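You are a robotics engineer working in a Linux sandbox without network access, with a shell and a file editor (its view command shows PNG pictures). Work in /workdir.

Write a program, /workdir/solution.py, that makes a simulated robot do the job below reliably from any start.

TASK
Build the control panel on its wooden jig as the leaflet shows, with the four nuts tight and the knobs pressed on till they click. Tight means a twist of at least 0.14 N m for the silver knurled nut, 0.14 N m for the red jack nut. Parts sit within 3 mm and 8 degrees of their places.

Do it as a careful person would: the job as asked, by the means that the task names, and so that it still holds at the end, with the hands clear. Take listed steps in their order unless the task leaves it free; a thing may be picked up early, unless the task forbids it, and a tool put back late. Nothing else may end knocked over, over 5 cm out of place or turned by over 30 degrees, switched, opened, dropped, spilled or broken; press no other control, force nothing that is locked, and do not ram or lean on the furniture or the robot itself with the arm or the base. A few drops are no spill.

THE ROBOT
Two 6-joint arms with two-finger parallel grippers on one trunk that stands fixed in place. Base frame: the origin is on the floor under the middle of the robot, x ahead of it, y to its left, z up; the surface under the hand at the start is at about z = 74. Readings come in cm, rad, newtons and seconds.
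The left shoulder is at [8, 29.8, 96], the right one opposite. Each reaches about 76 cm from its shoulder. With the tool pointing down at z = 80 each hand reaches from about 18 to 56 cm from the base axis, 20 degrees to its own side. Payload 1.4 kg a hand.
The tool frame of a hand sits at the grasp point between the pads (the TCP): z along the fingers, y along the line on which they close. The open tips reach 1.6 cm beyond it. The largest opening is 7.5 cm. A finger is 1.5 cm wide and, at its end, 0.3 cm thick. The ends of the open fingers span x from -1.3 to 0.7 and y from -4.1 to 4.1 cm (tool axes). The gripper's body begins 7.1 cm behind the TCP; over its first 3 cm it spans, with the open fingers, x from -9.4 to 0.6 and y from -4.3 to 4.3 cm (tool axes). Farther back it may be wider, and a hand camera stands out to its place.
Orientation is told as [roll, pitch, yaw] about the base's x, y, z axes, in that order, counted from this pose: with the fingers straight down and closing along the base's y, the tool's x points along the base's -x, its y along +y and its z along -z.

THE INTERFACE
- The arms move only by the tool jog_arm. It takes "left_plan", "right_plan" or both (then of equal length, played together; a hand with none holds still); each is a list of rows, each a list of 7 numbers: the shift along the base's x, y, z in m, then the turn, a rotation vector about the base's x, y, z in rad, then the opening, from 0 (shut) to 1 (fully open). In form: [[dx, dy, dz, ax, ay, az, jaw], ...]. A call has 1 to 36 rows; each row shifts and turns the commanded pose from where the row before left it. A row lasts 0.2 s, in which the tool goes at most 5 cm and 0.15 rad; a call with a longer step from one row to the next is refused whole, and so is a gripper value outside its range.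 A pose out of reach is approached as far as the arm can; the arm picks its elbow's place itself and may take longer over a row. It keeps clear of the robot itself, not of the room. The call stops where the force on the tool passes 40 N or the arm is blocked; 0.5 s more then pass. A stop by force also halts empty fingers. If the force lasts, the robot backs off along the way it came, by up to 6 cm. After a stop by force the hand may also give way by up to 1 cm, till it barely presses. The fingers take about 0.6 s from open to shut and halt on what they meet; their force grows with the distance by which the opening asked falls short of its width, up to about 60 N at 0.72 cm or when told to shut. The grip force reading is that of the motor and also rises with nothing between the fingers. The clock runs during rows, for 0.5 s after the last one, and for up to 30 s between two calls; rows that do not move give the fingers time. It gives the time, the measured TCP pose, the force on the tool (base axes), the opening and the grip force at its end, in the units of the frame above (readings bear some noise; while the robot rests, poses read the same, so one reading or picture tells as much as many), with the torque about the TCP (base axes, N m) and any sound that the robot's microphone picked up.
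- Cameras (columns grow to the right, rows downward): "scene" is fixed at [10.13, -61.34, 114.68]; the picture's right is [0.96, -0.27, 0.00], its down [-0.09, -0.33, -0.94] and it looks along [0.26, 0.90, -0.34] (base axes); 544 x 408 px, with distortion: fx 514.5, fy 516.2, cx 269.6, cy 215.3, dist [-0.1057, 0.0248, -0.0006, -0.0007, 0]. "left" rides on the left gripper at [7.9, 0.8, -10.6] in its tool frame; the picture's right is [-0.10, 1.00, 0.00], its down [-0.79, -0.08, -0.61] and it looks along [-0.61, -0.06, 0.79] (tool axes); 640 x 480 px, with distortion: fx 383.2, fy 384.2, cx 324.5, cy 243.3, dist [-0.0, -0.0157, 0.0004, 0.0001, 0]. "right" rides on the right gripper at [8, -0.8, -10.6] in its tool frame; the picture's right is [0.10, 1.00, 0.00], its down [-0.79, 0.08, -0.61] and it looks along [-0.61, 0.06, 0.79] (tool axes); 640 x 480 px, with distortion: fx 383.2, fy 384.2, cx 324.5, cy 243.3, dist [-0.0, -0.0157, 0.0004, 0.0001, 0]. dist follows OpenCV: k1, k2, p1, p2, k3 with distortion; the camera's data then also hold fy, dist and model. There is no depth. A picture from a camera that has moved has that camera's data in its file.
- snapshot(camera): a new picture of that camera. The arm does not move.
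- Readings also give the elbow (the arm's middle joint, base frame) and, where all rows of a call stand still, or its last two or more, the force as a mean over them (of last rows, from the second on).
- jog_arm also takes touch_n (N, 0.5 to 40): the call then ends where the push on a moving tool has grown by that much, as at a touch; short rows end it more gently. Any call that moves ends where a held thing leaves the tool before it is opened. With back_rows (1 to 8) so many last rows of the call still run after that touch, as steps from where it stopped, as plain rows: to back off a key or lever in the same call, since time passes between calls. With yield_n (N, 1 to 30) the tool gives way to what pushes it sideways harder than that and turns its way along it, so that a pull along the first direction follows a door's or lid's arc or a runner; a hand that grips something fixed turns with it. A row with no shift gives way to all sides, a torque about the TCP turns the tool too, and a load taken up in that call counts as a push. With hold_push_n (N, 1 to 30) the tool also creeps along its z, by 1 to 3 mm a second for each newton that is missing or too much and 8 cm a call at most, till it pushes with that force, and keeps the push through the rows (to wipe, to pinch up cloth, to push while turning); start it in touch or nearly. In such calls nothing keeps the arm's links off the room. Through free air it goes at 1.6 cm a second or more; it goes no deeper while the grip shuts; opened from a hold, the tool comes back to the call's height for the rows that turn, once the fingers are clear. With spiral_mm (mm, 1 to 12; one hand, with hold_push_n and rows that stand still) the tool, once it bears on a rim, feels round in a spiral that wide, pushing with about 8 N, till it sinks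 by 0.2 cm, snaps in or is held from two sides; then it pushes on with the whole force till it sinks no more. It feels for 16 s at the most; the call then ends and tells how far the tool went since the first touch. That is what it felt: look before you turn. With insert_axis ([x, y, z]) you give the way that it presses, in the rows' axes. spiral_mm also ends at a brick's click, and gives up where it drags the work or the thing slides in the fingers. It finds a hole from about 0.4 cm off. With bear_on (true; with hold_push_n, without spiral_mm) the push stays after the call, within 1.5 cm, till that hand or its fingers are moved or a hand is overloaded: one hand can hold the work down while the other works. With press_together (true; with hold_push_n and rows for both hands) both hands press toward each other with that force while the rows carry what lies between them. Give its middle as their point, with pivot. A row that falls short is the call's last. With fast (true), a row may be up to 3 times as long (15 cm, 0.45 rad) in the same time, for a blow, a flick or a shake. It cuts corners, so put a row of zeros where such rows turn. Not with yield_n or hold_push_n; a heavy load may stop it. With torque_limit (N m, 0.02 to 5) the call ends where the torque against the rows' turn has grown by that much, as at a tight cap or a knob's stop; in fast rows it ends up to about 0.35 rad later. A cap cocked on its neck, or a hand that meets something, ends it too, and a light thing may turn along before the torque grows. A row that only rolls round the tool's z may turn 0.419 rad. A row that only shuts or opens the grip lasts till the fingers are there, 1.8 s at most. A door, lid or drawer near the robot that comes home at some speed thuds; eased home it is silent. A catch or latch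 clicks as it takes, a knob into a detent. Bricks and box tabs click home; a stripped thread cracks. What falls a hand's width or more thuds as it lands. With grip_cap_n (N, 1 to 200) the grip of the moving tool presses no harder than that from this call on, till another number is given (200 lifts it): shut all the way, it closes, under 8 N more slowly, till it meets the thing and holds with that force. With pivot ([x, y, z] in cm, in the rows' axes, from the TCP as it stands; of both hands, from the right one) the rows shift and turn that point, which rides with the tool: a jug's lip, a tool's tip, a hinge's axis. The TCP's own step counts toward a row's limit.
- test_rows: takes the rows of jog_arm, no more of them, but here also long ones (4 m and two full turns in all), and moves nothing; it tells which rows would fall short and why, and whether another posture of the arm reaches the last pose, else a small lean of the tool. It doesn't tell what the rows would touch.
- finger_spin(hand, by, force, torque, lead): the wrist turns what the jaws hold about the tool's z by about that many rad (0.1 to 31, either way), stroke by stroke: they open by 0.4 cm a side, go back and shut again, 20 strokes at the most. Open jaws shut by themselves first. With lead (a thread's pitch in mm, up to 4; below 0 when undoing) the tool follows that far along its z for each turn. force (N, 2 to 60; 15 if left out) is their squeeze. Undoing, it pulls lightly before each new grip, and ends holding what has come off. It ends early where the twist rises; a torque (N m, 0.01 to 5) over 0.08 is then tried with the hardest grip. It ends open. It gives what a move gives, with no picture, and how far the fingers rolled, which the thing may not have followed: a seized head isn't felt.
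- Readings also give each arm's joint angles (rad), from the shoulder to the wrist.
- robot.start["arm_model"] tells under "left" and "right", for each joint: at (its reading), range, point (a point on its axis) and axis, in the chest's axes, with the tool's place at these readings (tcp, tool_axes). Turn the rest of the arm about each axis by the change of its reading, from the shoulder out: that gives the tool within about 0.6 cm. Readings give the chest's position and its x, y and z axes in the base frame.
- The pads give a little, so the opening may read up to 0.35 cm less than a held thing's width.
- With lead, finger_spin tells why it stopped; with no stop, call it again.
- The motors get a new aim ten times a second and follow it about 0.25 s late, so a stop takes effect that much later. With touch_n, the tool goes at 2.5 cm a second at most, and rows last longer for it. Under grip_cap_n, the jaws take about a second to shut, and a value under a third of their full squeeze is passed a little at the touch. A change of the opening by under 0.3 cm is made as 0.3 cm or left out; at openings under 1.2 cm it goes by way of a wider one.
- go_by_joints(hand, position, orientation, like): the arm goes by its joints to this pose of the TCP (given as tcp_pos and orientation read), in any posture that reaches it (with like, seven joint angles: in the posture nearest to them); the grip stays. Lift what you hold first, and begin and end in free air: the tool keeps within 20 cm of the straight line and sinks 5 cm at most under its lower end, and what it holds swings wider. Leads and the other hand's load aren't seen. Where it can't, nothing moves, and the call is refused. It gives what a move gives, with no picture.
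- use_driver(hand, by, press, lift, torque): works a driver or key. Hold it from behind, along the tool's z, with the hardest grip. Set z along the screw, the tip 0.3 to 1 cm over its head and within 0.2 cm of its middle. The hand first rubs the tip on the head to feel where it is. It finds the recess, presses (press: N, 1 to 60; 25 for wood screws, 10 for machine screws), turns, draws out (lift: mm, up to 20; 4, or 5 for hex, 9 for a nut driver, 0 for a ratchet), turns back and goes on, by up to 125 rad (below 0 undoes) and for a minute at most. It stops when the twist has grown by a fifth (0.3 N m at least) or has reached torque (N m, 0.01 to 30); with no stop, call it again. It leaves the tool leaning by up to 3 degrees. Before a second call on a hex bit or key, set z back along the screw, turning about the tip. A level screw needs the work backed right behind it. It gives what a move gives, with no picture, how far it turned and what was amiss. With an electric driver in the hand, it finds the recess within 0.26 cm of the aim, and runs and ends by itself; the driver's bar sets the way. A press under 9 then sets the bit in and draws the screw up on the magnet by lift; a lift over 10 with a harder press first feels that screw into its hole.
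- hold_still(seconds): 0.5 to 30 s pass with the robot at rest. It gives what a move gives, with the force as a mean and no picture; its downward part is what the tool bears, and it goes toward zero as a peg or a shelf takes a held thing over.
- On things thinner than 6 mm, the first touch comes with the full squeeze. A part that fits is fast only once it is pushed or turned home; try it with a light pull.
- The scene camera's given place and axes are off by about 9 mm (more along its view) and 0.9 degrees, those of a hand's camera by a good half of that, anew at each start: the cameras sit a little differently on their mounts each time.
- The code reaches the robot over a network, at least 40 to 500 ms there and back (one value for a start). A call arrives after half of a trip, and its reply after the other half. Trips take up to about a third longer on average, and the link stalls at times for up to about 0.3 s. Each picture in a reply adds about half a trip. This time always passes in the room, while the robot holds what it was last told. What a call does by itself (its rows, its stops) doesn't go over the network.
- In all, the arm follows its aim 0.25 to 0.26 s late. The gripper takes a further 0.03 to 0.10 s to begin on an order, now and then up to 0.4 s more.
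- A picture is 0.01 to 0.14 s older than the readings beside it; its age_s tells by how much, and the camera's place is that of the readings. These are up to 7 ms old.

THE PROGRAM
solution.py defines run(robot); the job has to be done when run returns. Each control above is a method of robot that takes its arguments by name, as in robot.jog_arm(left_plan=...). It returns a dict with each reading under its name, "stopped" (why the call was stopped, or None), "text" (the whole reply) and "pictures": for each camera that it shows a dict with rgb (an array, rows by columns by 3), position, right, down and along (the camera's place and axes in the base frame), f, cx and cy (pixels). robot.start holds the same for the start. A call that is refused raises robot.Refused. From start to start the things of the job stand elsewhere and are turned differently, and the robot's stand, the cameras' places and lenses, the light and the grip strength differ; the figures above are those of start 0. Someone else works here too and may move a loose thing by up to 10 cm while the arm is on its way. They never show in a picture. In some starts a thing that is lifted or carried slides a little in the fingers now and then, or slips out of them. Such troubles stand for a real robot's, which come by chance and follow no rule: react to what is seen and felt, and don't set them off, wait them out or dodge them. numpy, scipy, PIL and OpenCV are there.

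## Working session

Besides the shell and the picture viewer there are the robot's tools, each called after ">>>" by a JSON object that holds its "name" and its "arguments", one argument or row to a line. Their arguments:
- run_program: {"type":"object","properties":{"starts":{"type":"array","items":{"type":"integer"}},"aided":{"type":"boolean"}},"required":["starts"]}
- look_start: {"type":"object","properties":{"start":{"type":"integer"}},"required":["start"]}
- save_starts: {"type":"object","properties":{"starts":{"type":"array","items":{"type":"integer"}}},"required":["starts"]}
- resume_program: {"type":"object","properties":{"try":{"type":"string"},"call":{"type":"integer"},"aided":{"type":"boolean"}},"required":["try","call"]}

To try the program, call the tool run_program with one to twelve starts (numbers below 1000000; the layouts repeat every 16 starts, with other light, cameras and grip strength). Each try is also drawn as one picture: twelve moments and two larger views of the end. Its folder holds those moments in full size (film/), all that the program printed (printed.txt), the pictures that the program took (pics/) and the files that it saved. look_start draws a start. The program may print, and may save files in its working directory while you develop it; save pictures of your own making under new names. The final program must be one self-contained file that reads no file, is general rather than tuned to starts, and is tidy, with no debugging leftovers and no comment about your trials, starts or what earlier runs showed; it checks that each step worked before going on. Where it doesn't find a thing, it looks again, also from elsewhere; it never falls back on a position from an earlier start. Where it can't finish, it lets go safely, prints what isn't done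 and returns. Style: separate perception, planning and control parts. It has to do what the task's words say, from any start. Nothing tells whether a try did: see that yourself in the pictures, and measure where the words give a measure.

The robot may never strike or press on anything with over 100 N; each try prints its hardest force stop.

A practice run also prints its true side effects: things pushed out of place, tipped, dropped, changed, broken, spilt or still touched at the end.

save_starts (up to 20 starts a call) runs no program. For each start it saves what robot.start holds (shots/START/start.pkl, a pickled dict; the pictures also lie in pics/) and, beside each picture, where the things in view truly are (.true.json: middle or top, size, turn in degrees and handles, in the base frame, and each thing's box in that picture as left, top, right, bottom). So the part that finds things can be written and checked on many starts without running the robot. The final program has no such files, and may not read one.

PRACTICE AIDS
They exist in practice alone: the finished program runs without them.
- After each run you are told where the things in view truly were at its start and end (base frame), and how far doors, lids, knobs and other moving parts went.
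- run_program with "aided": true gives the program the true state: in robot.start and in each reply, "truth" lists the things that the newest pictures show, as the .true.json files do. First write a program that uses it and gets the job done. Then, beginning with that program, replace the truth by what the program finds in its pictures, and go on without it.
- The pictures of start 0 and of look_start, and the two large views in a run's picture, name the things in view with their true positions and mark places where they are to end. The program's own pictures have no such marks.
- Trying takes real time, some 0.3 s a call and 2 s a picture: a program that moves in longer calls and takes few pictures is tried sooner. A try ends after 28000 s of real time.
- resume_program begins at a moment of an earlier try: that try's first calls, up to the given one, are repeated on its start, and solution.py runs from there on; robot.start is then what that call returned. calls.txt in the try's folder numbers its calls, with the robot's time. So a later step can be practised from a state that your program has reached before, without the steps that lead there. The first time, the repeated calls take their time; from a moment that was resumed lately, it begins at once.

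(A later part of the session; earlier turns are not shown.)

```bash
cd /workdir; cat src/50_search* src/55_strays*
```

```text
# ======================================================================================
# Perception: searching the table
# ======================================================================================

CELL = 0.1
GROUND = np.stack(np.meshgrid(np.arange(-21, 21, CELL), np.arange(-28, 28, CELL), [0], indexing="ij"), -1)[:, :, 0]
MAT = np.array([(x, y, TABLE) for x in range(-16, 17) for y in range(-19, 20) if abs(x) > 5 or abs(y) > 11])
SIGNATURES = {VOLUME: ((1.2, 1.4, 0.7), (0.435, 2.0, 0.3)), JACK: ((0.99, 1.4, 0.5), (0.465, 2.0, 0.25), (0.272, 2.0, 0.25)),
              SILVER_NUT: ((0.85, 0.8, 0.55), (0.467, 0.8, 0.45)), RED_NUT: ((1.05, 0.8, 0.55), (0.467, 0.8, 0.45)),
              KNOB: ((1.346, 0.05, 0.45), (0.711, 2.0, 0.55))}  # rings: radius, height, weight


def edge_field(view, grid):
    """On a grid of points: cosine and sine of twice the edges' direction, faded out where there is no edge."""
    pixels = view.pixels(grid)
    image = view.sample(view.shades, pixels)
    dy, dx = cv2.Sobel(image, -1, 1, 0), cv2.Sobel(image, -1, 0, 1)
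    scale = view.sees(pixels) / ((dx * dx + dy * dy).sum(-1) + 0.5)
    return [(part.sum(-1) * scale).astype(np.float32) for part in (dx * dx - dy * dy, 2 * dx * dy)]


class Overhead:
    """A view seen from straight above, level by level, as the way its edges run."""

    def __init__(self, view):
        self.view, self.levels = view, {}

    def level(self, height):
        if height not in self.levels:
            self.levels[height] = edge_field(self.view, GROUND + [0, 0, TABLE + height])
        return self.levels[height]

    def ring(self, radius, height):
        """For each cell, how clearly a ring shows around it, from -1 to 1."""
        span = int(radius / CELL) + 3
        x, y = np.mgrid[-span:span + 1, -span:span + 1] * CELL
        band, angle = np.exp(-0.5 * ((np.hypot(x, y) - radius) / 0.05) ** 2), 2 * np.arctan2(y, x)
        return sum(cv2.filter2D(part, -1, (band * wave / band.sum()).astype(np.float32))
                   for part, wave in zip(self.level(height), (np.cos(angle), np.sin(angle))))


def clearness(view, points, covers, around=1.0):
    """How well the view shows things at these places, from 0 to 1."""
    eye = view.eye[:3, 3]
    seen = np.mean([view.sees(view.pixels(points + around * np.array(side))) for side in
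                    ((1, 0, 0), (-1, 0, 0), (0, 1, 0), (0, -1, 0))], 0) ** 3
    away = norm(eye - points)
    steep = np.clip((eye[2] - points[:, 2]) / away, 0, 1)
    return seen * ~hidden(points, eye, covers, 0.2) * steep ** 3 * np.minimum(26 / away, 1) ** 2


def fused(views, maps, covers, height):
    """The mean of the views' maps, each counted by how well it shows the place."""
    coarse = GROUND[2::5, 2::5] + [0, 0, TABLE + height]
    weights = [cv2.resize(clearness(view, coarse.reshape(-1, 3), covers).reshape(coarse.shape[:2]),
                          GROUND.shape[1::-1]) for view in views]
    slop = np.ones((3, 3), np.uint8)
    return [sum(weight * cv2.dilate(one, slop) for weight, one in zip(weights, column)) / (sum(weights) + 0.15)
            for column in zip(*maps)]


def peaks(score, least, apart):
    """Cells at which the score is highest, best first."""
    score = score.copy()
    while score.max() > least:
        cell = np.unravel_index(score.argmax(), score.shape)
        yield cell
        cv2.circle(score, (int(cell[1]), int(cell[0])), int(apart / CELL), 0, -1)


def turned_to_tab(kind, frame, views):
    """The pose, turned about the part's axis till its tab best explains the edges around it."""
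    if not kind.has_tab:
        return frame
    edges = (TIPPED_EDGES if lean(frame) > TIPPED else FIXED_EDGES)[kind]
    tab = edges[edges.groups == TAB_EDGE]
    yaws = np.radians(np.arange(0, 360, 5))
    turns = np.swapaxes(turn_about(2, yaws), 1, 2)
    points, directions = (tab.points @ turns).reshape(-1, 3), (tab.directions @ turns).reshape(-1, 3)
    edges, total, count = Edges(points, directions, np.full(len(points), ANY_STEP), None), 0, 8
    for view in views:
        eye = inverse(frame) @ view.eye
        pixels, normals = view.project(edges, eye)
        seen = view.sees(pixels) & ~kind.solids[0].blocks(points, eye[:3, 3], 0.05)
        strength = np.minimum(view.search(pixels, normals, edges.looks, 2)[1], 70)
        total, count = total + (strength * seen).reshape(len(yaws), -1).sum(1), count + seen.reshape(len(yaws), -1).sum(1)
    return frame @ upright((0, 0, 0), yaws[np.argmax(total / count)])


def tint(kind, frame, view):
    """How much redder and how much bluer than the mat a part's broadest face is, as logarithms."""
    face = arc((0, 0), (kind.rings[1][0] + 0.46) / 2, z=kind.rings[1][1])
    face = face[~hidden(face, carry(inverse(frame), view.eye[:3, 3]), [Thing(kind)], -0.02)]
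    mat = view.pixels(MAT)
    if view.sees(mat).sum() < 20 or not len(face):
        return np.zeros(2)
    colours = [np.median(view.sample(view.rgb, pixels[None])[0], 0) + 10
               for pixels in (view.pixels(carry(frame, face)), mat[view.sees(mat)])]
    red, green, blue = np.log(colours[0] / colours[1])
    return np.array([red - green, blue - red])


def clearest(views, points, covers, most):
    """The views that show these places best."""
    marks = np.array([clearness(view, points, covers).mean() for view in views])
    return [views[k] for k in np.argsort(-marks)[:most] if marks[k] > max(0.3 * marks.max(), 0.01)]


def measure_part(kind, place, views, covers, doubt=0.2):
    """Fits an upright part to each view. Gives its mean pose and the share of its edges that were found."""
    frame = turned_to_tab(kind, upright(place), views)
    information = spread(doubt, doubt, 0.02, 0.003, 0.003, 0.08 if kind.has_tab else 0.001)
    fits = [fit_part(kind, frame, [view], information, (4, 3, 2), covers) for view in views]
    trust = [fit.share() ** 4 * (3 if view.on_jig else 1) + 1e-6 for fit, view in zip(fits, views)]
    values = np.average([fit.values for fit in fits], 0, trust) * [1, 1, 0, 0, 0, 1]
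    return frame @ twist(values), np.mean([fit.share() for fit in fits])


def name_part(place, kinds, views, covers):
    """The part that stands at a place, if one does."""
    views = clearest(views, place[None] + [0, 0, 0.8], covers, 3)
    if not views:
        return None
    kind, frame, share = max(((kind, *measure_part(kind, place, views, covers)) for kind in kinds), key=lambda one: one[2])
    if share < 0.53:
        return None
    if kind is not KNOB:
        red, blue = np.mean([tint(kind, frame, view) for view in views], 0)
        if (kind is RED_NUT) != (red > 0.45):
            return None
        if kind is VOLUME and blue > 0.12:
            kind = TONE
    return Thing(kind, frame)


def measure_plate(frames, views, covers, reaches=(12, 7, 4, 3, 2)):
    """The best fit of the plate, begun from each of these poses."""
    return max((fit_part(PLATE, frame, views, spread(0.5, 0.5, 0.5, 0.12, 0.2, 0.08), reaches, covers) for frame in frames),
               key=Fit.share)


def find_plate(holes, views, covers):
    """The plate, from a map of where its holes may be."""
    holes = cv2.dilate(holes.astype(np.float32), np.ones((3, 3), np.uint8))
    best, yaws = np.zeros(holes.shape), np.zeros(holes.shape)
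    for yaw in np.radians(np.arange(-90, 90, 1.5)):
        offsets = carry(upright((0, 0, 0), yaw), PLATE_HOLES) / CELL
        row = sum(cv2.warpAffine(holes, np.array([[1, 0, -dy], [0, 1, -dx]]), holes.shape[::-1]) for dx, dy, _ in offsets) / 4
        yaws[row > best], best = yaw, np.maximum(row, best)
    fits = []
    for cell in islice(peaks(best, 0.2, 2.0), 4):
        place = GROUND[cell] + [0, 0, TABLE + 0.9]
        chosen = clearest(views, carry(upright(place, yaws[cell]), PLATE_HOLES), covers, 4)
        fits.append(measure_plate([upright(place, yaws[cell] + end) @ twist([0, 0, 0, 0, roll, 0])
                                   for end in (0, np.pi) for roll in (0, 0.3, -0.3)], chosen, covers))
        if fits[-1].share() > 0.9:
            break
    fit = max(fits, key=Fit.share, default=None)
    return Thing(PLATE, settled(PLATE, fit.frame)) if fit and fit.share() > 0.5 else None


def search_table(views, covers, with_plate):
    """The loose things that the views show."""
    maps = []
    for overhead in map(Overhead, views):
        maps.append([sum(weight * overhead.ring(radius, z) for radius, z, weight in rings) for rings in SIGNATURES.values()]
                    + [overhead.ring(0.51, z) for z in (0.2, 0.8, 1.4) if with_plate])
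    scores = np.array(fused(views, maps, covers, 0.8))
    plate = find_plate(scores[len(SIGNATURES):].max(0), views, covers) if with_plate else None
    found, scores = [plate] if plate else [], scores[:len(SIGNATURES)]
    for cell in peaks(scores.max(0), 0.2, 1.3):
        place, own = GROUND[cell] + [0, 0, TABLE], scores[:, cell[0], cell[1]]
        if all(thing.distance(place[None] + [0, 0, 0.3])[0] > 0.5 for thing in found + covers):
            part = name_part(place, [kind for kind, one in zip(SIGNATURES, own) if one > 0.6 * own.max()], views, covers + found)
            found += [part] if part else []
    return found


# ======================================================================================
# Perception: closer looks
# ======================================================================================

FAINT = 25.0  # the contrast that will do for an edge in the hand's shadow


def settled(kind, frame):
    """A measured pose, made exact if the thing rests flat on the table, and never sunk into it."""
    heights = carry(frame, [(x, y, 0) for x in (-1.8, 1.8) for y in (-7, 7)])[:, 2] if kind is PLATE else frame[2, 3:]
    heights = heights - lying(kind, TABLE * UP, 0)[2, 3]
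    if heights.max() < 0.3:
        return lying(kind, np.r_[frame[:2, 3], TABLE], heading(frame))
    return shift(z=max(0.0, -heights.min())) @ frame


def measure_again(thing, view, covers):
    """The best fit of a loose thing near where it was last seen."""
    if thing.kind is PLATE:
        information = spread(0.3, 0.3, 0.08, 0.02, 0.05, 0.04)
    else:
        information = spread(0.3, 0.3, 0.04, 0.003, 0.003, 0.06 if thing.kind.has_tab else 0.001)
    return max((fit_part(thing.kind, thing.frame, [view], information, reaches, covers, FAINT)
                for reaches in ((6, 4, 3, 2), (14, 8, 5, 3, 2))), key=Fit.share)


def measure_held(kind, held, view, covers):
    """The best fit of a thing between the fingers; the pads leave it free only in their own plane."""
    axes = np.kron(np.eye(2), turn_about(2, np.arctan2(-held[1, 0], held[1, 1])))

    def fit_from(start, doubt, reaches):
        information = spread(0.15 * doubt, 0.04, 0.06 * doubt, 0.01 + 0.03 * (kind is PLATE), 0.03 * doubt,
                             0.08 if kind.has_tab or kind is PLATE else 0.001)
        fits = [fit_part(kind, start @ upright((0, 0, 0), yaw), [view], axes @ information @ axes.T, reaches, covers, FAINT)
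                for yaw in ((0, -0.14, 0.14, -0.28, 0.28) if kind.has_tab else (0,))]
        marks = [fit.matched[fit.groups == TAB_EDGE].sum() - 0.55 * (fit.groups == TAB_EDGE).sum() for fit in fits]
        return fits[np.argmax(marks)] if max(marks) > max(marks[0], 0) + 4 else fits[0]

    unmoved = fit_from(view.tool @ held, 1, (5, 3, 2, 2))
    if unmoved.share() > 0.72:
        return unmoved
    slides = (0, 0.35, -0.35, 0.7, -0.7) + (1.1, -1.1, 1.5, -1.5) * (kind is PLATE)
    slid = max((fit_from(view.tool @ shift(x=x) @ held, 3, (10, 6, 3, 2, 2)) for x in slides), key=Fit.share)
    return slid if slid.share() > unmoved.share() + 0.12 else unmoved


def measure_seated(kind, seat, view, covers, heights=(0.0,)):
    """The best fit of a thing at its seat or, by one of these heights, above it."""
    information = spread(0.06, 0.06, 0.15, 0.03, 0.03, 0.05 if kind.has_tab or kind is PLATE else 0.001)
    return max((fit_part(kind, shift(z=z) @ seat, [view], information, (5, 3, 2, 2), covers) for z in heights), key=Fit.share)


# ======================================================================================
# Perception: parts that have fallen, and lie anywhere and anyhow
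# ======================================================================================

STEP = 0.15
AXES = np.array([(np.sqrt(1 - z * z) * np.cos(2.39996 * k), np.sqrt(1 - z * z) * np.sin(2.39996 * k), z)
                 for k, z in enumerate(np.linspace(0.999, -0.999, 300))])
EVERYWHERE = np.array([(x, y, TABLE + z) for x in range(-16, 17, 4) for y in range(-24, 25, 4) for z in (2, 6)])
CUBE = np.stack(np.meshgrid(*[np.arange(-1.95, 2, STEP)] * 2, np.arange(-1.9, 2, 0.2)), -1).reshape(-1, 3)


def about_middle(kind, place, axis):
    """The pose of a part that has its middle at this place and its axis this way."""
    return pose(turn_to(axis), place) @ shift(*-kind.middle)


def girth(kind):
    """The least and the greatest distance from a part's middle to what it rests on."""
    return min(kind.height / 2, kind.radius), np.hypot(kind.height / 2, kind.solids[0].radius)


@cache
def stencils(kind):
    """A part's outline as an edge field, seen along z, for each of the AXES.

    Edges along and across the part's axis are kept apart, so that a straight line can't pass for a part.
    """
    span = int(girth(kind)[1] / STEP) + 2
    cells, fields = np.arange(-span, span + 1) * STEP, []
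    for axis in AXES:
        frame = about_middle(kind, (0, 0, 0), axis)
        edges = part_edges(kind, frame, 21 * UP, tipped=True)
        edges = edges[edges.groups != TAB_EDGE]
        points, ways = carry(frame, edges.points), edges.directions @ frame[:2, :3].T
        rows, columns = (np.maximum(1 - np.abs(cells - one[:, None] * 21 / (21 - points[:, 2:])) / STEP, 0) for one in points.T[:2])
        angles = 2 * np.arctan2(ways[:, 1], ways[:, 0])
        weights = norm(ways) * (np.outer([1, -1], np.cos(angles - 2 * np.arctan2(axis[1], axis[0]))) > 0)
        weights /= weights.sum(1, keepdims=True) + 5
        fields.append(np.einsum("hp,cp,pi,pj->hcij", weights, [-np.cos(angles), -np.sin(angles)], rows, columns, optimize=True))
    return np.array(fields, np.float32)


def stencil_scores(kind, view, places):
    """For each of some close-lying places and each of the AXES, how well the part's outline shows there."""
    middle = places.mean(0)
    away = norm(view.eye[:3, 3] - middle)
    axes = turn_to((view.eye[:3, 3] - middle) / away)
    local = (places - middle) @ axes
    cells = np.round(local[:, :2] * away / (away - local[:, 2:]) / STEP).astype(int)
    size = stencils(kind).shape[-1]
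    lines = [(np.arange(3 * (low - size // 2), 3 * (high + size // 2 + 1)) - 1) * STEP / 3
             for low, high in zip(cells.min(0), cells.max(0))]
    grid = middle + np.stack(np.meshgrid(*lines, indexing="ij"), -1) @ axes[:, :2].T
    field = np.array([cv2.resize(part, None, fx=1 / 3, fy=1 / 3, interpolation=cv2.INTER_AREA) for part in edge_field(view, grid)])
    field = np.array([cv2.GaussianBlur(part, (3, 3), 0.55) for part in field])
    used, index = np.unique(cells - cells.min(0), axis=0, return_inverse=True)
    patches = np.lib.stride_tricks.sliding_window_view(field, (2, size, size))[0, used[:, 0], used[:, 1]]
    scores = patches.reshape(len(used), -1) @ stencils(kind).reshape(2 * len(AXES), -1).T
    scores = np.minimum(scores[:, ::2], scores[:, 1::2])
    return scores[:, (AXES @ axes @ AXES.T).argmax(1)][index.ravel()]


def may_rest(kind, places, things):
    """Whether a part could have its middle at these places, lying on the table or on other things."""
    (least, most), gap = girth(kind), places[:, 2] - TABLE
    free, borne = gap > least - 0.25, gap < most + 0.2
    for thing in things:
        if norm(places[0, :2] - thing.place[:2]) < thing.kind.extent + 9:
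            local = carry(inverse(thing.frame), places)
            for solid in thing.kind.solids:
                gap = solid.distance(local)
                borne |= gap < most + 0.2
                if solid.radius > 0.5 or thing.kind is REST:
                    free &= gap > least - 0.25 - POCKET_DEPTH * (thing.kind is JIG)
    return free & borne


def unexplained(view, things):
    """The view with the edges of the jig and of known parts blanked out."""
    eye, outline = view.eye[:3, 3], JIG_EDGES[JIG_EDGES.groups == OUTLINE]
    jig = JIG_EDGES + replace(outline, points=outline.points + TABLE * UP)
    known = [(np.eye(4), jig[~hidden(jig.points, eye, things, -0.05)])]
    known += [(thing.frame, part_edges(thing.kind, thing.frame, eye, [other for other in things if other is not thing]))
              for thing in things if thing.kind in KIT]
    view = copy(view)
    view.free = view.free.copy()
    for frame, edges in known:
        ends = view.pixels(carry(frame, edges.points[:, None] + [[-0.15], [0.15]] * edges.directions[:, None]))
        cv2.polylines(view.free, list(np.round(ends).astype(np.int32)), False, 0, 3)
    return view


def stray_guesses(kind, centre, views, covers, most=1):
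    """Scores and poses for a part within 2 cm of this centre, the best first and no two alike."""
    places = centre + CUBE
    places = places[may_rest(kind, places, [thing for thing in covers if thing.kind is not SHELF])]
    if not len(places):
        return []
    views = clearest(views, places[::len(places) // 20 + 1], covers, 4)
    if not views:
        return []
    weights = [np.sqrt(clearness(view, places, covers))[:, None] for view in views]
    scores = sum(weight * stencil_scores(kind, view, places) for weight, view in zip(weights, views)) / (sum(weights) + 0.4)
    guesses = []
    for _ in range(most):
        place, axis = np.unravel_index(scores.argmax(), scores.shape)
        guesses.append((scores[place, axis], about_middle(kind, places[place], AXES[axis])))
        scores[np.ix_(norm(places - places[place]) < 1.2, AXES @ AXES[axis] > 0.8)] = -1
    return guesses


def stray_spots(kind, views, covers, last_held):
    """The places where a fallen part of this kind most likely is, the best first."""
    views = [unexplained(view, covers) for view in views]
    guesses = [guess for centre in EVERYWHERE for guess in stray_guesses(kind, centre, views, covers)]
    places = np.array([carry(frame, kind.middle) for _, frame in guesses])
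    costs = 0.0015 * norm(places - last_held) - [score for score, _ in guesses]
    return places[best_apart(places, costs, 5, 2.0)]


def fit_stray(kind, frame, views, covers, doubt=1.0):
    """Fits a part that may lie anyhow; the prior is about its middle."""
    middle = shift(*kind.middle)
    information = spread([0.2 * doubt] * 3, [0.15 * doubt] * 2, 0.1 * doubt if kind.has_tab else 0.001)
    return fit_edges(views, lambda view, now, _: part_edges(kind, now, view.eye[:3, 3], covers),
                     lambda six: frame @ middle @ twist(six) @ inverse(middle), information, (5, 4, 3, 2), strong=FAINT)


def is_resting(kind, frame, things):
    """Whether a part at this pose touches the table or other things, and isn't sunk into any."""
    rims = np.vstack([arc((0, 0), solid.radius, z=z) for solid in kind.solids if solid.radius for z in (solid.low, solid.high)])
    points = carry(frame, rims)
    gaps = [points[:, 2].min() - TABLE] + [thing.distance(points).min() for thing in things]
    give = [0.35] + [0.35 + POCKET_DEPTH * (thing.kind is JIG) for thing in things]
    return min(gaps) < 0.5 + 0.3 * kind.has_tab and min(np.add(gaps, give)) > 0


def evidence(kind, frame, view, covers):
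    """How much of a part's outline shows clearly, in cm, counted in the direction in which it is least."""
    edges, eye = part_edges(kind, frame, view.eye[:3, 3], covers), inverse(frame) @ view.eye
    pixels, normals = view.project(edges, eye)
    seen = view.sees(pixels)
    if not seen.any():
        return 0.0
    spots = pixels[:, None] + np.linspace(-1.5, 1.5, 5)[:, None] * normals[:, None]
    across, lengthwise = (norm(view.sample(view.shades, spots + way[:, None]) - view.sample(view.shades, spots - way[:, None])) ** 2
                          for way in (1.5 * normals, 1.5 * normals[:, ::-1] * [1, -1]))
    clear = ((across - lengthwise) / (across + lengthwise + 0.02)).max(1)
    lengths = 0.17 * norm(np.cross(edges.directions, unit(eye[:3, 3] - edges.points)))
    return np.linalg.eigvalsh(normals.T @ (normals * ((2 * clear - 0.8) * lengths * seen)[:, None]))[0]


def measure_stray(kind, place, views, covers):
    """The evidence for a fallen part near this place, and its pose."""
    views, best = clearest(views, place[None], covers, 4), (0.0, None)
    rests = [unexplained(view, covers) for view in views]
    for _, frame in stray_guesses(kind, place, rests, covers, 6):
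        frame = fit_stray(kind, turned_to_tab(kind, frame, views), views, covers).frame
        if kind in NUTS and lean(frame) > np.pi / 2:
            frame = frame @ pose(turn_about(0, np.pi), 2 * kind.middle)
        if is_resting(kind, frame, covers):
            best = max(best, (np.mean([evidence(kind, frame, view, covers) for view in rests]), frame), key=lambda one: one[0])
    return best
```

```bash
cd /workdir; cat src/60_planning* src/65_grips*
```

```text
# ======================================================================================
# Planning: room, ways and viewpoints
# ======================================================================================

LEAFLET_FOOT, LEAFLET_LEAN = 18.5, 0.49
NEIGHBOURS = Kind("neighbouring work", (Solid(0, TABLE, 0.6, (9.5, 10), (0.5, -36.3)),
                                        Solid(0, TABLE, 8.0, (25, 10), (0, 44))))
SHELF = Kind("robot's shelf", (Solid(0, 79.5, 86.0, (16.5, 60)),))
TRAVEL_HEIGHT, TALLEST = 1.8, 10.5
TRAVEL_BEND = 0.6  # with a straighter elbow, the joints' friction reads as a large force
YAWS = np.radians(np.arange(-180, 180, 10))


def hand_spheres(opening):
    """The hand as spheres (x, y, z, radius) in the tool's frame, padded more the farther from the tips."""
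    spheres = [(8.6, 0, -11.6, 3.2), (-4.4, 0, -16.6, 5.5)]
    spheres += [(x, y, z, 0.6) for x in np.linspace(-9.4, 0.6, 5) for y in (-4.3, 0, 4.3) for z in (-7.1, -10.1)]
    for z in (1.6, 1.15, 0.6, 0.0, -0.8, -1.8, -3.2, -5.0):
        back, thick = finger_section(z)
        spheres += [(x, side * (opening / 2 + y), z, 0.04 * (TIP - z)) for side in (1, -1) for y in (0, thick)
                    for x in np.linspace(back, FINGER_FRONT, 3 + int(-back))]
    return np.array(spheres)


# What the robot keeps clear of itself, at the pose that it reads: camera, body and the open hand's outline.
GUARDED = np.array([(8.0, 0, -10.7), (-4.4, 0, -8.5)]
                   + [(-9.5, y, z) for y in (-5.7, 5.7) for z in (-4.5, -7, -10)]
                   + [(x, y * side, z) for side in (1, -1) for end in ((4.0, TIP), (4.3, -11))
                      for y, z in np.linspace((6.2, -5.2), end, 8) for x in (FINGER_FRONT, finger_section(z)[0])])


def guard_room(linkage, q):
    """How far the hand is from where the robot would stop it: at its shelf, or at its own upper arm."""
    tools, places = linkage.forward(q)
    points = GUARDED @ np.swapaxes(tools[:, :3, :3], 1, 2) + tools[:, None, :3, 3]
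    to_shelf = SHELF.solids[0].distance(points)
    lumps, upper_arm = points[:, :2] - places[:, None, 0], (places[:, 1] - places[:, 0])[:, None]
    part = np.clip((lumps * upper_arm).sum(-1, keepdims=True) / UPPER_ARM ** 2, 0, 1)
    to_arm = norm(lumps - part * upper_arm) - [8.4, 13.8]
    return np.min([to_shelf.min(1), to_shelf[:, 0] - 3.2, to_arm.min(1)], 0)


def thing_spheres(kind, held):
    """A held thing's outline as spheres in the tool's frame."""
    points = FIXED_EDGES[kind].points[::3]
    return np.c_[carry(held, points), np.zeros(len(points))]


class Bench:
    """What is known to be on the table."""

    def __init__(self):
        self.jig, self.rest = Thing(JIG), Thing(REST)
        self.fixed = [self.jig, self.rest, Thing(NEIGHBOURS)]
        self.shelf = Thing(SHELF)
        self.loose, self.fitted = [], []
        self.whim, self.chance = 0.0, np.random.default_rng(0)

    def varied(self, costs):
        """Costs with some chance in them, so that a new attempt differs from the one before."""
        return costs + self.whim * self.chance.random(np.shape(costs))

    def things(self, but=()):
        return [thing for thing in self.fixed + self.loose + self.fitted if thing not in but]

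    def room(self, tools, spheres, but=(), enough=1.2):
        """For each tool pose, the least gap between the spheres and anything else; below 0 if they meet."""
        points = spheres[:, :3] @ np.swapaxes(tools[:, :3, :3], 1, 2) + tools[:, None, :3, 3]
        radii, height = np.broadcast_to(spheres[:, 3], points.shape[:2]), points[..., 2] - TABLE
        gaps = (LEAFLET_FOOT - points[..., 0]) * np.cos(LEAFLET_LEAN) + height * np.sin(LEAFLET_LEAN)
        gaps = np.minimum(gaps, self.shelf.distance(points)) - radii
        gaps[height - radii < -0.06] = -1
        low = height - radii < TALLEST + enough
        points, radii, low_gaps = points[low], radii[low], gaps[low]
        for thing in self.things(but):
            near = np.abs(points[:, 1] - thing.place[1]) < thing.kind.extent + radii + enough
            near[near] = np.abs(points[near, 0] - thing.place[0]) < thing.kind.extent + radii[near] + enough
            low_gaps[near] = np.minimum(low_gaps[near], thing.distance(points[near]) - radii[near])
        gaps[low] = low_gaps
        return np.minimum(gaps.min(1), enough)


def raised(tool, spheres, height):
    """The tool's pose, lifted if need be till the spheres are above the height."""
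    return shift(z=max(0.0, height - (carry(tool, spheres[:, :3])[:, 2] - spheres[:, 3]).min())) @ tool


def eased(linkage, start, end, step=3.8):
    """Joint rows from start to end that begin and finish gently."""
    for count in range(1, 200):
        part = np.linspace(0, 1, count + 1)
        way = start + (end - start) * (part - 0.12 * np.sin(2 * np.pi * part))[:, None]
        poses = linkage.forward(way)[0]
        steps = untwist(inverse(poses[:-1]) @ poses[1:])
        if norm(steps[:, :3]).max() < min(step, 0.8 * count) and norm(steps[:, 3:]).max() < 0.135:
            return way[1:]


def free_room(bench, arm, q, spheres, but=()):
    """The room at each of these joint readings; below 0 also where the arm can't or won't go there."""
    room = np.minimum(guard_room(arm.linkage, q) + 0.3, bench.room(arm.calibration.forward(q)[0], spheres, but))
    return np.where(((q > JOINT_LOW) & (q < JOINT_HIGH)).all(1), room, -1)


def plan_way(bench, arm, goal, spheres, but=()):
    """Joint rows up, across and down to the goal, as low as leaves room; None if there is no way."""
    calibration, ends = arm.calibration, np.array([arm.q, arm.joints_for(goal[None])[0]])
    need = np.minimum(0.6, free_room(bench, arm, ends, spheres, but) - 0.1)
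    for detour in (0, 1, 2):
        for height in TRAVEL_HEIGHT + np.array([0, 1.2, 2.4, 3.4, 5, 8]):
            tops = [raised(tool, spheres, height) for tool in (arm.tool, goal)]
            if detour:
                outward = [shift(x=np.clip(-4 - top[0, 3], -3 * detour, 3 * detour)) @ top for top in tops]
                tops = [tops[0], outward[0], outward[1], tops[1]]
            corners = np.clip(calibration.backward(np.array(tops), 0.0, TRAVEL_BEND), JOINT_LOW + 0.04, JOINT_HIGH - 0.04)
            across = np.vstack([np.linspace(a, b, 2 + int(25 * np.abs(b - a).max())) for a, b in zip(corners, corners[1:])])
            gone = np.abs(across[:, None] - ends).max(-1)
            if (free_room(bench, arm, across, spheres, but) > np.minimum(0.6, (need + gone).min(1))).all():
                corners = [ends[0], *corners, ends[1]]
                return np.vstack([eased(arm.linkage, a, b) for k, (a, b) in enumerate(zip(corners, corners[1:]))
                                  if k == len(corners) - 2 or np.abs(b - a).max() > 0.003])
    return None


def behind_shelf(bench, eyes, place):
    """For each place of the camera, whether the robot's shelf hides this place from it."""
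    sight = place + np.linspace(0, 1, 20)[:, None] * (eyes[..., None, :] - place)
    return bench.shelf.distance(sight).min(-1) < 0.4


def viewpoints(bench, arm, target, distance):
    """Tool poses from which the camera has the target clear of the fingers, and what speaks against each."""
    yaws, tilts = (grid.ravel() for grid in np.meshgrid(YAWS, np.radians(np.arange(-10, 36, 5))))
    axes = hand_turn(yaws, tilts)
    eyes = target - distance * axes @ [-0.39, 0, 0.92]
    tools = pose(axes, eyes - axes @ arm.linkage.mount[:3, 3])
    q = arm.calibration.backward(tools)
    good = (arm.calibration.slack(q) > 0.05) & (tools[:, 2, 3] > TRAVEL_HEIGHT + 2)
    good[good] = free_room(bench, arm, q[good], hand_spheres(FULL_OPENING)) > 1.0
    costs = 2 * tilts + 0.25 * np.abs(q[:, 5]) + np.abs(q[:, 4] - np.pi / 2)
    for nearer, weight in ((0, 3), (0.8, 1.5), (3, 0.4), (5.5, 0.4)):
        costs[good] += weight * behind_shelf(bench, eyes[good], target - [nearer, 0, 0])
    return tools[good], costs[good]


# ======================================================================================
# Planning: grips, transfers and strokes
# ======================================================================================

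TILTS = np.radians(np.arange(-35, 46, 5))
TIP_HEIGHTS = {VOLUME: 0.7, TONE: 0.7, JACK: 0.7, SILVER_NUT: 0.1, RED_NUT: 0.1, KNOB: 0.55}
LIFT = 4.5
FIRST_STROKE = 8  # steps of YAWS


@dataclass
class Grips:
    """Tool poses in a thing's frame; those in one column differ only by the thing's symmetry."""
    poses: np.ndarray
    costs: np.ndarray
    width: float
    opening: float
    least_room: float = 0.1
    depths: tuple = (0.0,)  # how much lower to reach, try by try


@dataclass
class Transfer:
    """How a thing gets from where it is to its goal in one grip."""
    cost: float
    arm: object
    grips: Grips
    grip: np.ndarray  # the tool's pose in the thing's frame
    way_out: np.ndarray
    goal: np.ndarray
    final: bool


def round_grips(yaws, tilts, height, back=0.0):
    """Tool poses about an upright thing's axis, the lowest corner of the tips at this height."""
    yaws, tilts = np.broadcast_arrays(yaws, tilts)
    axes, x = hand_turn(yaws, tilts), np.minimum(0.5 * tilts - 0.05 + back, FINGER_FRONT)
    corner = np.maximum((FINGER_FRONT - x) * np.sin(tilts), (FINGER_BACK[0][0] - x) * np.sin(tilts))
    return pose(axes, (height + corner)[..., None] * UP - x[..., None] * axes[..., 0] - TIP * axes[..., 2])


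def tilt_costs(tilts):
    return 2.5 * tilts ** 2 + 0.6 * np.maximum(-tilts, 0)


def edge_grips(frame, least_depth):
    """Pinches across the plate, reaching as far below its top as the table lets them."""
    grips, costs = [], []
    for y, wanted, yaw in product((0.3, -1.1, 1.1, -2.2, 2.2), (0.6, 0.4), (np.pi / 2, -np.pi / 2)):
        tips = carry(frame, [(x, y + side, 0) for x in (-2.6, 2.6) for side in (-0.5, 0.5)])
        depth = np.clip(tips[:, 2].min() - TABLE, least_depth, wanted)
        for tilt in np.radians([0, 10, 20, -10] if depth > 0.5 else [0]):
            grips.append(shift(y=y, z=-depth) @ round_grips(yaw, tilt, 0))
            costs.append(0.12 * abs(y - 0.3) + 2 * abs(tilt) + 0.6 - depth)
    return Grips(np.array([grips]), np.array(costs), PLATE.width, PLATE.width + 1.0, depths=(0.05, 0.2))


def hole_grips():
    """Pinches of the plate with a corner of each fingertip in one of two neighbouring holes."""
    grips, costs = [], []
    for y, yaw, tilt in product((0, 4.4, -4.4), (0, np.pi), np.radians([16, 20, 27, 35, 45, 55, -18, -23, -28, -35])):
        corner = FINGER_FRONT if tilt > 0 else FINGER_BACK[0][0]
        spot = upright((0, y, -PLATE_THICKNESS), yaw) @ shift(x=-0.15 * np.sign(tilt) * np.cos(2 * tilt))
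        grips.append(spot @ pose(hand_turn(0, tilt)) @ shift(-corner, 0, -TIP))
        costs.append(0.3 * abs(y) + 3 * max(0.45 - abs(tilt), 0) + 0.1 * (tilt < 0))
    return Grips(np.array([grips]), np.array(costs), 3.6, 4.4 - FINGER_THICKNESS[0][0], depths=(0.15, 0.35))


def part_grips(kind, back=0.0, higher=0.0):
    """Grips round an upright part; `back` moves it toward the fingers' front edge."""
    poses, costs = round_grips(YAWS[:, None], TILTS, TIP_HEIGHTS[kind] + higher, back), tilt_costs(TILTS)
    if kind.has_tab:
        tab_hidden = 0.35 * np.minimum(1 - np.cos(YAWS[:, None]), 1)
        poses, costs = poses.reshape(1, -1, 4, 4), (costs + tab_hidden).ravel()
    return Grips(poses, costs, kind.width, kind.width + 1.2)


def relay_grips(kind):
    """Grips that are good enough to move a part to a better place, the surest first."""
    yield part_grips(kind)
    for back, higher in ((0, 0.1), (0.3, 0.2), (0.7, 0.3)):
        yield replace(part_grips(kind, back, higher), opening=kind.width + 0.7, least_room=0.0)


def visit_costs(bench, arm, tools, opening, but, way_out, least_room=0.1):
    """What speaks against coming down to these tool poses; infinite where arm or hand don't fit."""
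    stops = pose(place=np.array([0, 0.2, 0.5, 1])[:, None] * np.asarray(way_out)[..., None, :]) @ tools[..., None, :, :]
    q = arm.calibration.backward(stops)
    slack = arm.calibration.slack(q).min(-1)
    room, good = np.full(slack.shape, -1.0), slack > 0.03
    if good.any():
        room[good] = free_room(bench, arm, q[good].reshape(-1, 6), hand_spheres(opening), but).reshape(-1, 4).min(1)
    costs = (0.04 / np.clip(slack, 0.03, 0.4) + 0.25 / np.clip(room, 0.1, 1.0)
             + 0.3 * np.abs(q[..., 0, 4] - np.pi / 2) + 0.05 * np.abs(q[..., 0, 5]))
    return np.where(room > least_room, costs, np.inf)


def worst_on_stroke(costs, steps):
    """For each yaw (the first axis), the worst cost met on a clockwise stroke from there."""
    return np.max([np.roll(costs, k, 0) for k in range(steps + 1)], 0)


def plan_transfer(bench, arms, thing, start, grips, goal, touched=()):
    """The best way to take a thing from start to goal, or None.

    A final goal comes with the things that the tips may touch there.
    """
    costs, picks, plans = bench.varied(grips.costs), start @ grips.poses, []
    slanted = picks[..., :3, 2] * LIFT / np.minimum(picks[..., 2:3, 2], -0.5)
    beneath = touched if start[2, 3] > -1 else ()
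    for arm in arms:
        puts = visit_costs(bench, arm, goal @ grips.poses, grips.opening, [thing, *touched], 3 * UP)
        if thing.kind in NUTS and touched:
            puts = worst_on_stroke(puts, FIRST_STROKE)
        for way_out, extra in ((np.broadcast_to(LIFT * UP, slanted.shape), 0), (slanted, 0.3)):
            takes = visit_costs(bench, arm, picks, grips.opening, [thing, *beneath], way_out, grips.least_room)
            eyes = way_out + (picks @ arm.linkage.mount)[..., :3, 3]
            takes += 0.8 * behind_shelf(bench, eyes, start[:3, 3] - [0.5, 0, 0])
            total = takes.min(0) + puts.min(0) + costs + extra
            k = total.argmin()
            take, put = takes[:, k].argmin(), puts[:, k].argmin()
            plans.append(Transfer(total[k], arm, grips, grips.poses[take, k], way_out[take, k],
                                  goal @ grips.poses[put, k] @ inverse(grips.poses[take, k]), bool(touched)))
            if total[k] < 2:
                break
    best = min(plans, key=lambda plan: plan.cost)
    return best if np.isfinite(best.cost) else None


def plan_strokes(bench, arms, kind, seat, touched):
    """The arm, its grip at the start of a stroke and the stroke's length, for turning a nut down."""
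    grips, choices = round_grips(YAWS[:, None], TILTS, 0.22), []
    for arm in arms:
        costs = visit_costs(bench, arm, seat @ grips, kind.width + 1.0, touched, 2.5 * UP) + bench.varied(tilt_costs(TILTS))
        for steps in range(5, 20):
            total = worst_on_stroke(costs, steps) + 18 / steps
            start = np.unravel_index(total.argmin(), total.shape)
            choices.append((total[start], arm, grips[start], steps * (YAWS[1] - YAWS[0])))
    best = min(choices, key=lambda choice: choice[0])
    return best[1:] if np.isfinite(best[0]) else None


def best_apart(places, costs, most, apart=4.0):
    """The indices of the cheapest places that aren't close to each other."""
    chosen, costs = [], costs.copy()
    while len(chosen) < most and np.isfinite(costs.min()):
        chosen.append(costs.argmin())
        costs[norm(places - places[chosen[-1]]) < apart] = np.inf
    return chosen


def free_spots(bench, but):
    """Places on the table with room around them and within easy reach, the best first."""
    spots = np.array([(x, y, TABLE) for x in range(-16, 14) for y in range(-20, 21)], float)
    room = np.min([thing.distance(spots + 0.3 * UP) for thing in bench.things(but)], 0)
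    ahead, beside, _ = carry(inverse(bench.shelf.frame), spots).T
    costs = 0.6 * np.maximum(4.5 - room, 0) + 0.1 * np.maximum(np.abs(ahead - 37) - 3, 0) + 0.02 * np.abs(beside)
    return spots[best_apart(spots, np.where((room > 2.8) & (ahead > 25), costs, np.inf), 6)]


def blind_spots(bench, views, covers):
    """Places on the table that the views show poorly, the worst first."""
    spots = np.array([(x, y, TABLE + 0.8) for x in range(-18, 19) for y in range(-24, 25)], float)
    shown = sum(clearness(view, spots, covers) for view in views)
    wanted = (shown < 0.6) & (bench.jig.distance(spots) > 0.8) & (carry(inverse(bench.shelf.frame), spots)[:, 0] > 16)
    return spots[best_apart(spots, np.where(wanted, shown + 0.01 * norm(spots), np.inf), 7, 8.0)]


def plate_spots(bench, but):
    """Poses for the plate to lie in: those on its rest, and those where the mat has most room."""
    outline = thing_spheres(PLATE, shift(z=0.3))
    on_rest = [lying(PLATE, REST_TOP + (x, 0, 0), yaw) for yaw in (0, np.pi) for x in (0, 0.9, 1.5)]
    on_rest = [frame for frame in on_rest if bench.room(frame[None], outline, [*but, bench.rest])[0] > 0.3]
    x, y, yaw = np.array(list(product(range(-15, 14), range(-16, 17, 2), np.radians(np.arange(-90, 91, 30))))).T
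    frames = lying(PLATE, np.c_[x, y, np.full(len(x), TABLE)], yaw)
    fingers = np.array([(side * 2.6, 0, 0.9, 1.0) for side in (1, -1)])
    room = bench.room(frames, np.vstack([outline[::3], fingers]), but, 2.5)
    ahead = carry(inverse(bench.shelf.frame), frames[:, :3, 3])[:, 0]
    costs = 0.1 * np.maximum(np.abs(ahead - 40) - 5, 0) + 0.3 * np.abs(yaw) + 0.03 * np.abs(y) - room
    return on_rest, frames[best_apart(frames[:, :3, 3], np.where(room > 0.5, costs, np.inf), 10)]


def plan_plate(bench, arms, plate, goal, touched):
    """The plate's next move. It is best taken by its edges where it lies raised, and gets there by its holes."""
    def by_edges(start, least_depth):
        return plan_transfer(bench, arms, plate, start, edge_grips(start, least_depth), goal, touched)

    def by_holes(spots, least_depth):
        plans = [(plan_transfer(bench, arms, plate, plate.frame, hole_grips(), spot), by_edges(spot, least_depth))
                 for spot in spots if norm(spot[:3, 3] - plate.place) > 0.5]
        plans = [(relay.cost + onward.cost, relay) for relay, onward in plans if relay and onward]
        return min(plans, key=lambda plan: plan[0])[1] if plans else None

    on_rest, on_mat = plate_spots(bench, [plate])
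    return (by_edges(plate.frame, 0.4) or by_holes(on_rest, 0.4)
            or by_edges(plate.frame, PLATE_THICKNESS) or by_holes(on_mat, PLATE_THICKNESS))


def plan_relay(bench, arms, part):
    """A transfer to a place from which the part is easy to take, or None."""
    kind, spots = part.kind, free_spots(bench, [part])[:3]
    goals = [lying(kind, spot, yaw) for yaw in ((0, 1, -1, 2, -2, 3) if kind.has_tab else (0,)) for spot in spots
             if norm(spot - part.place) > 2]
    for grips in relay_grips(kind):
        if any(np.isfinite(visit_costs(bench, arm, part.frame @ grips.poses, grips.opening, [part], 0.1 * UP,
                                       grips.least_room)).any() for arm in arms):
            for goal in goals:
                plan = plan_transfer(bench, arms, part, part.frame, grips, goal)
                if plan:
                    return plan
    return None


def plan_fetch(bench, arms, things, goal, touched, fussy):
    """Which of these like things to take next, and how. If fussy, a poor grip is bettered by a relay."""
    if things[0].kind is PLATE:
        return things[0], plan_plate(bench, arms, things[0], goal, touched)
    options = []
    for part in things:
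        plan = plan_transfer(bench, arms, part, part.frame, part_grips(part.kind), goal, touched)
        options.append((plan.cost if plan else np.inf, part, plan))
        if options[-1][0] < 1.5:
            break
    for cost, part, plan in sorted(options, key=lambda option: option[0]):
        if cost > (2.0 + bench.whim if fussy else 99):
            plan = plan_relay(bench, arms, part) or plan
        if plan:
            return part, plan
    return things[0], None


def plan_put_down(bench, arm, kind, held):
    """Where the thing in the hand can be put down in the grip that it has, or None."""
    if kind is PLATE:
        on_rest, on_mat = plate_spots(bench, ())
        choices = [frame[None] for frame in [*on_rest, *on_mat]]
    else:
        choices = [lying(kind, spot, YAWS) for spot in free_spots(bench, ())]
    for frames in choices:
        tools = np.array([raised(tool, hand_spheres(kind.width), TABLE) for tool in frames @ inverse(held)])
        costs = visit_costs(bench, arm, tools, kind.width + 1.2, (), 3 * UP) + 0.1 * np.abs(np.arctan2(frames[:, 1, 0], frames[:, 0, 0]))
        if np.isfinite(costs.min()):
            return tools[costs.argmin()] @ held
    return None
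```

```bash
cd /workdir; cat src/70_arm* src/80_skills*
```

```text
# ======================================================================================
# Control: one arm
# ======================================================================================

MOST_LAG = 0.03


class Mishap(Exception):
    """Something went otherwise than planned; the step may be tried again."""


class Dropped(Mishap):
    """The thing in the hand has slipped out."""


class OutOfReach(Mishap):
    """The arm has stopped short of its goal by itself."""


class Arm:
    """Moves one hand to true poses over the jig and takes its pictures."""

    def __init__(self, robot, side, state):
        self.robot, self.side, self.state = robot, side, state
        self.linkage = Linkage(side, state["chest position"])
        self.calibration = Calibration(self.linkage)
        self.jaw = FULL_OPENING
        self.play = np.zeros(3)
        self.drift = np.zeros(3)
        self.aim, self.lag = self.told, np.zeros(6)
        self.clicked = False

    def reading(self, name):
        return self.state[f"{self.side}_{name}"]

    @property
    def told(self):
        """The tool's pose as the robot tells it."""
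        axes = Rotation.from_euler("xyz", self.reading("orientation")).as_matrix() @ np.diag([-1.0, 1, -1])
        return pose(axes, self.reading("tcp_pos"))

    @property
    def q(self):
        return self.linkage.backward(self.told)

    @property
    def tool(self):
        return shift(*self.drift) @ self.calibration.forward(self.q, self.play)[0]

    @property
    def opening(self):
        return self.reading("opening")

    @property
    def force(self):
        return np.array(self.reading("contact_force"))

    def jog(self, joints, touching=False, **options):
        """Plays joint readings, one a row. Tells whether a limit that was asked for ended the move.

        The soft arm rests a little off its aim; that lag is learnt in free air and allowed for.
        """
        before = self.q
        aims = self.linkage.forward(np.clip(np.atleast_2d(joints) + self.lag, JOINT_LOW + 0.003, JOINT_HIGH - 0.003))[0]
        aims = np.concatenate([in_steps(a, b, 4.5, 0.145) for a, b in zip([self.aim, *aims], aims)])
        stopped = False
        for first in range(0, len(aims), 36):
            stopped = stopped or self.send(aims[first:first + 36], **options)
        if not stopped and not touching:
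            lag = np.clip(self.linkage.backward(self.aim) - self.q, -MOST_LAG, MOST_LAG)
            self.aim = self.linkage.forward(self.q + lag)[0]
            self.lag += np.clip(np.abs(self.q - before).max() / 0.3, 0.4, 0.8) * (lag - self.lag)
        return stopped

    def send(self, aims, **options):
        before, poses = self.q, np.concatenate([self.aim[None], aims])
        swings = Rotation.from_matrix(poses[1:, :3, :3] @ np.swapaxes(poses[:-1, :3, :3], 1, 2)).as_rotvec()
        rows = np.c_[np.diff(poses[:, :3, 3], axis=0) / 100, swings, np.full(len(aims), self.jaw / FULL_OPENING)]
        rows[np.abs(rows) < 1e-9] = 0
        try:
            reply = self.robot.jog_arm(**{f"{self.side}_plan": rows.tolist()}, **options)
        except self.robot.Refused as refusal:
            raise Mishap(f"the robot refused a move: {refusal}") from refusal
        self.state.clear()
        self.state.update(reply)
        self.play = np.clip(self.play + (self.q - before)[Calibration.LOOSE_JOINTS] / 0.002, -1, 1)
        self.clicked |= any(line.startswith("heard") and ("snap" in line or "click" in line)
                            for line in reply["text"].splitlines())
        stopped, fell_short = reply["stopped"], "out of reach" in reply["text"]
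        self.aim, self.lag = (self.told, np.zeros(6)) if stopped or fell_short else (aims[-1], self.lag)
        if stopped and "asked" not in stopped:
            raise (Dropped if "left the tool" in stopped else Mishap)(stopped)
        if fell_short and not is_at(self.aim, aims[-1], 1.0):
            raise OutOfReach(f"the {self.side} arm can't get where it should")
        return bool(stopped)

    def joints_for(self, tools):
        """Readings at which the tool has these poses, one after the other."""
        tools = shift(*-self.drift) @ tools
        way = np.diff(self.calibration.backward(tools, self.play), axis=0, prepend=self.q[None])
        play, plays = self.play, []
        for step in way[:, Calibration.LOOSE_JOINTS]:
            play = np.clip(play + step / 0.002, -1, 1)
            plays.append(play)
        return self.calibration.backward(tools, np.array(plays))

    def move(self, target, step=2.0, **options):
        """Goes straight to the target, so many cm a row."""
        return self.jog(self.joints_for(in_steps(self.tool, target, step, 0.1)), **options)

    def settle(self, target, tolerance=0.05, tries=3):
        for _ in range(tries):
            if norm(self.tool[:3, 3] - target[:3, 3]) < tolerance:
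                break
            self.move(target)

    def come_down(self, target, way_out, depth=0.0):
        """Ends a move at the target or so far below it, the last bit so gently that the tips may meet something."""
        near = shift(*0.6 * way_out / way_out[2]) @ target
        self.move(near, step=1.2)
        self.settle(near, 0.08, 2)
        self.move(shift(z=-depth) @ target, step=0.3, touching=True)

    def swing_to(self, joints):
        return self.jog(eased(self.linkage, self.q, joints))

    def set_jaw(self, opening, **options):
        self.jaw = opening
        self.send(self.aim[None], **options)

    def grip(self, width, force):
        """Shuts the fingers. Tells whether they hold something of this width; they may be slow to get there."""
        for _ in range(2):
            self.set_jaw(0, grip_cap_n=force)
            if abs(self.opening - width + 0.15) < 0.4:
                return True
        return False

    def shoot(self):
        return self.robot.snapshot(camera=self.side)["pictures"][self.side]

    def snapshot(self):
        view = View(self.shoot())
        view.tool = self.tool
        view.eye = view.tool @ self.calibration.mount
        view.mask_fingers(self.calibration.mount, self.opening)
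        return view

    def look(self, covers=()):
        """Takes a picture, and corrects the arm's calibration if the jig is in it."""
        view, known = self.snapshot(), len(self.calibration.sightings)
        covariance = track_jig(view, 1.0 if known < 6 else 0.3, covers, known < 6) if known else None
        if covariance is None and known < 6:
            covariance = find_jig(view)
        view.on_jig = covariance is not None
        if view.on_jig:
            self.calibration.learn(self.q, self.play, view.eye, covariance)
            self.drift = np.zeros(3)
            expected = self.tool
            gain = 0.05 ** 2 * inverse(0.05 ** 2 * np.eye(3) + covariance[:3, :3])
            self.drift = expected[:3, :3] @ gain @ (inverse(expected) @ view.tool)[:3, 3]
        return view


# ======================================================================================
# Control: getting ready and looking around
# ======================================================================================

SURVEY = np.array([(x, y, TABLE) for row, y in enumerate((-20, -7, 6, 18)) for x in (-13, 0, 12)[::(-1) ** row]])


class Worker:
    """Both arms at the bench; one works while the other is parked."""

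    def __init__(self, robot):
        state = dict(robot.start)
        self.arms = [Arm(robot, side, state) for side in ("left", "right")]
        self.bench = Bench()
        self.out = None

    @staticmethod
    def park_pose(arm):
        return pose(hand_turn(0), (27, -42 * arm.linkage.sense, 96))

    def park(self):
        arm = self.out
        if arm:
            self.go(arm, arm.calibration.stand @ self.park_pose(arm))
            self.out = None

    def go(self, arm, goal, spheres=None, but=()):
        if self.out is not arm:
            self.park()
            self.out = arm
        spheres = hand_spheres(arm.jaw) if spheres is None else spheres
        way = plan_way(self.bench, arm, goal, spheres, but)
        if way is None:
            raise Mishap("the hand has no free way")
        arm.drift = np.zeros(3)
        return arm.jog(way)

    def look_from(self, arm, tool):
        """A picture from this pose, or from as near to it as the arm gets."""
        arm.jaw = FULL_OPENING
        with suppress(OutOfReach):
            self.go(arm, tool)
        return arm.look(self.bench.things())

    def find_jig_with(self, arm):
        """Learns how the camera sits on the hand, then looks for the jig."""
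        def visit(x, y, tilt):
            place = (x, -y * arm.linkage.sense, 96) + 3 * self.bench.varied(np.zeros(3))
            arm.swing_to(arm.linkage.backward(pose(hand_turn(0, tilt), place)))

        arm.calibration, arm.jaw, shots = Calibration(arm.linkage), FULL_OPENING, []
        for spot in ((28, 22, 0), (26, 12, 0.05), (30, 4, 0.15)):
            visit(*spot)
            shots.append(arm.shoot())
        mount = find_mount(View(dict(shots[0], rgb=np.mean([shot["rgb"] for shot in shots], 0))), arm.linkage.mount)
        arm.calibration.set_mount(mount.values, mount.information)
        for spot in ((34, -4, 0.25), (27, -3, 0), (34, 9, 0.25), (27, 9, 0), (30, -10, 0.15), (30, 16, 0.15), (24, 3, 0)):
            if arm.look().on_jig:
                return
            visit(*spot)
        raise Mishap("the jig can't be found")

    def calibrate(self, arm):
        """Looks at the jig from postures that differ as much as they can."""
        self.find_jig_with(arm)
        self.out, self.bench.shelf.frame = arm, arm.calibration.stand
        visited = [arm.q]
        for distance in (26, 22, 19, 22, 19, 22, 19, 19):
            tools = np.vstack([viewpoints(self.bench, arm, np.array([0, y, 0]), distance)[0] for y in (-3, 3)])
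            gaps = norm((arm.calibration.backward(tools)[:, None] - visited) * [1, 1, 1, 1, 1.5, 0.4])
            if len(tools):
                self.look_from(arm, tools[gaps.min(1).argmax()])
                visited.append(arm.q)
        if len(arm.calibration.sightings) < 5:
            raise Mishap("the jig was seen too seldom")

    def get_ready(self):
        for arm in self.arms:
            arm.swing_to(arm.linkage.backward(self.park_pose(arm)))
        self.out = None
        for arm in self.arms:
            self.park()
            self.calibrate(arm)

    def best_viewpoint(self, target, distance, variety):
        """The arm and the pose from which a place is best seen; from farther off if need be."""
        best = np.inf, None, None
        for farther, arm in product((0, 3, 6), self.arms):
            if best[0] > farther / 3 + 1.0 + variety / 2 or not farther:
                tools, costs = viewpoints(self.bench, arm, target, distance + farther)
                costs += farther / 3 + 0.15 * (arm is not self.out) + variety * self.bench.chance.random(len(costs))
                best = min([best] + [(cost, arm, tool) for cost, tool in zip(costs, tools)], key=lambda one: one[0])
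        return best[1:]

    def look_over(self, targets, distance, variety=0.0):
        """Pictures of these places, taken with as few changes of arm as may be."""
        plans = [self.best_viewpoint(target, distance, variety) for target in targets]
        plans = sorted((plan for plan in plans if plan[0]), key=lambda plan: plan[0] is not self.out)
        return [self.look_from(arm, tool) for arm, tool in plans]
```

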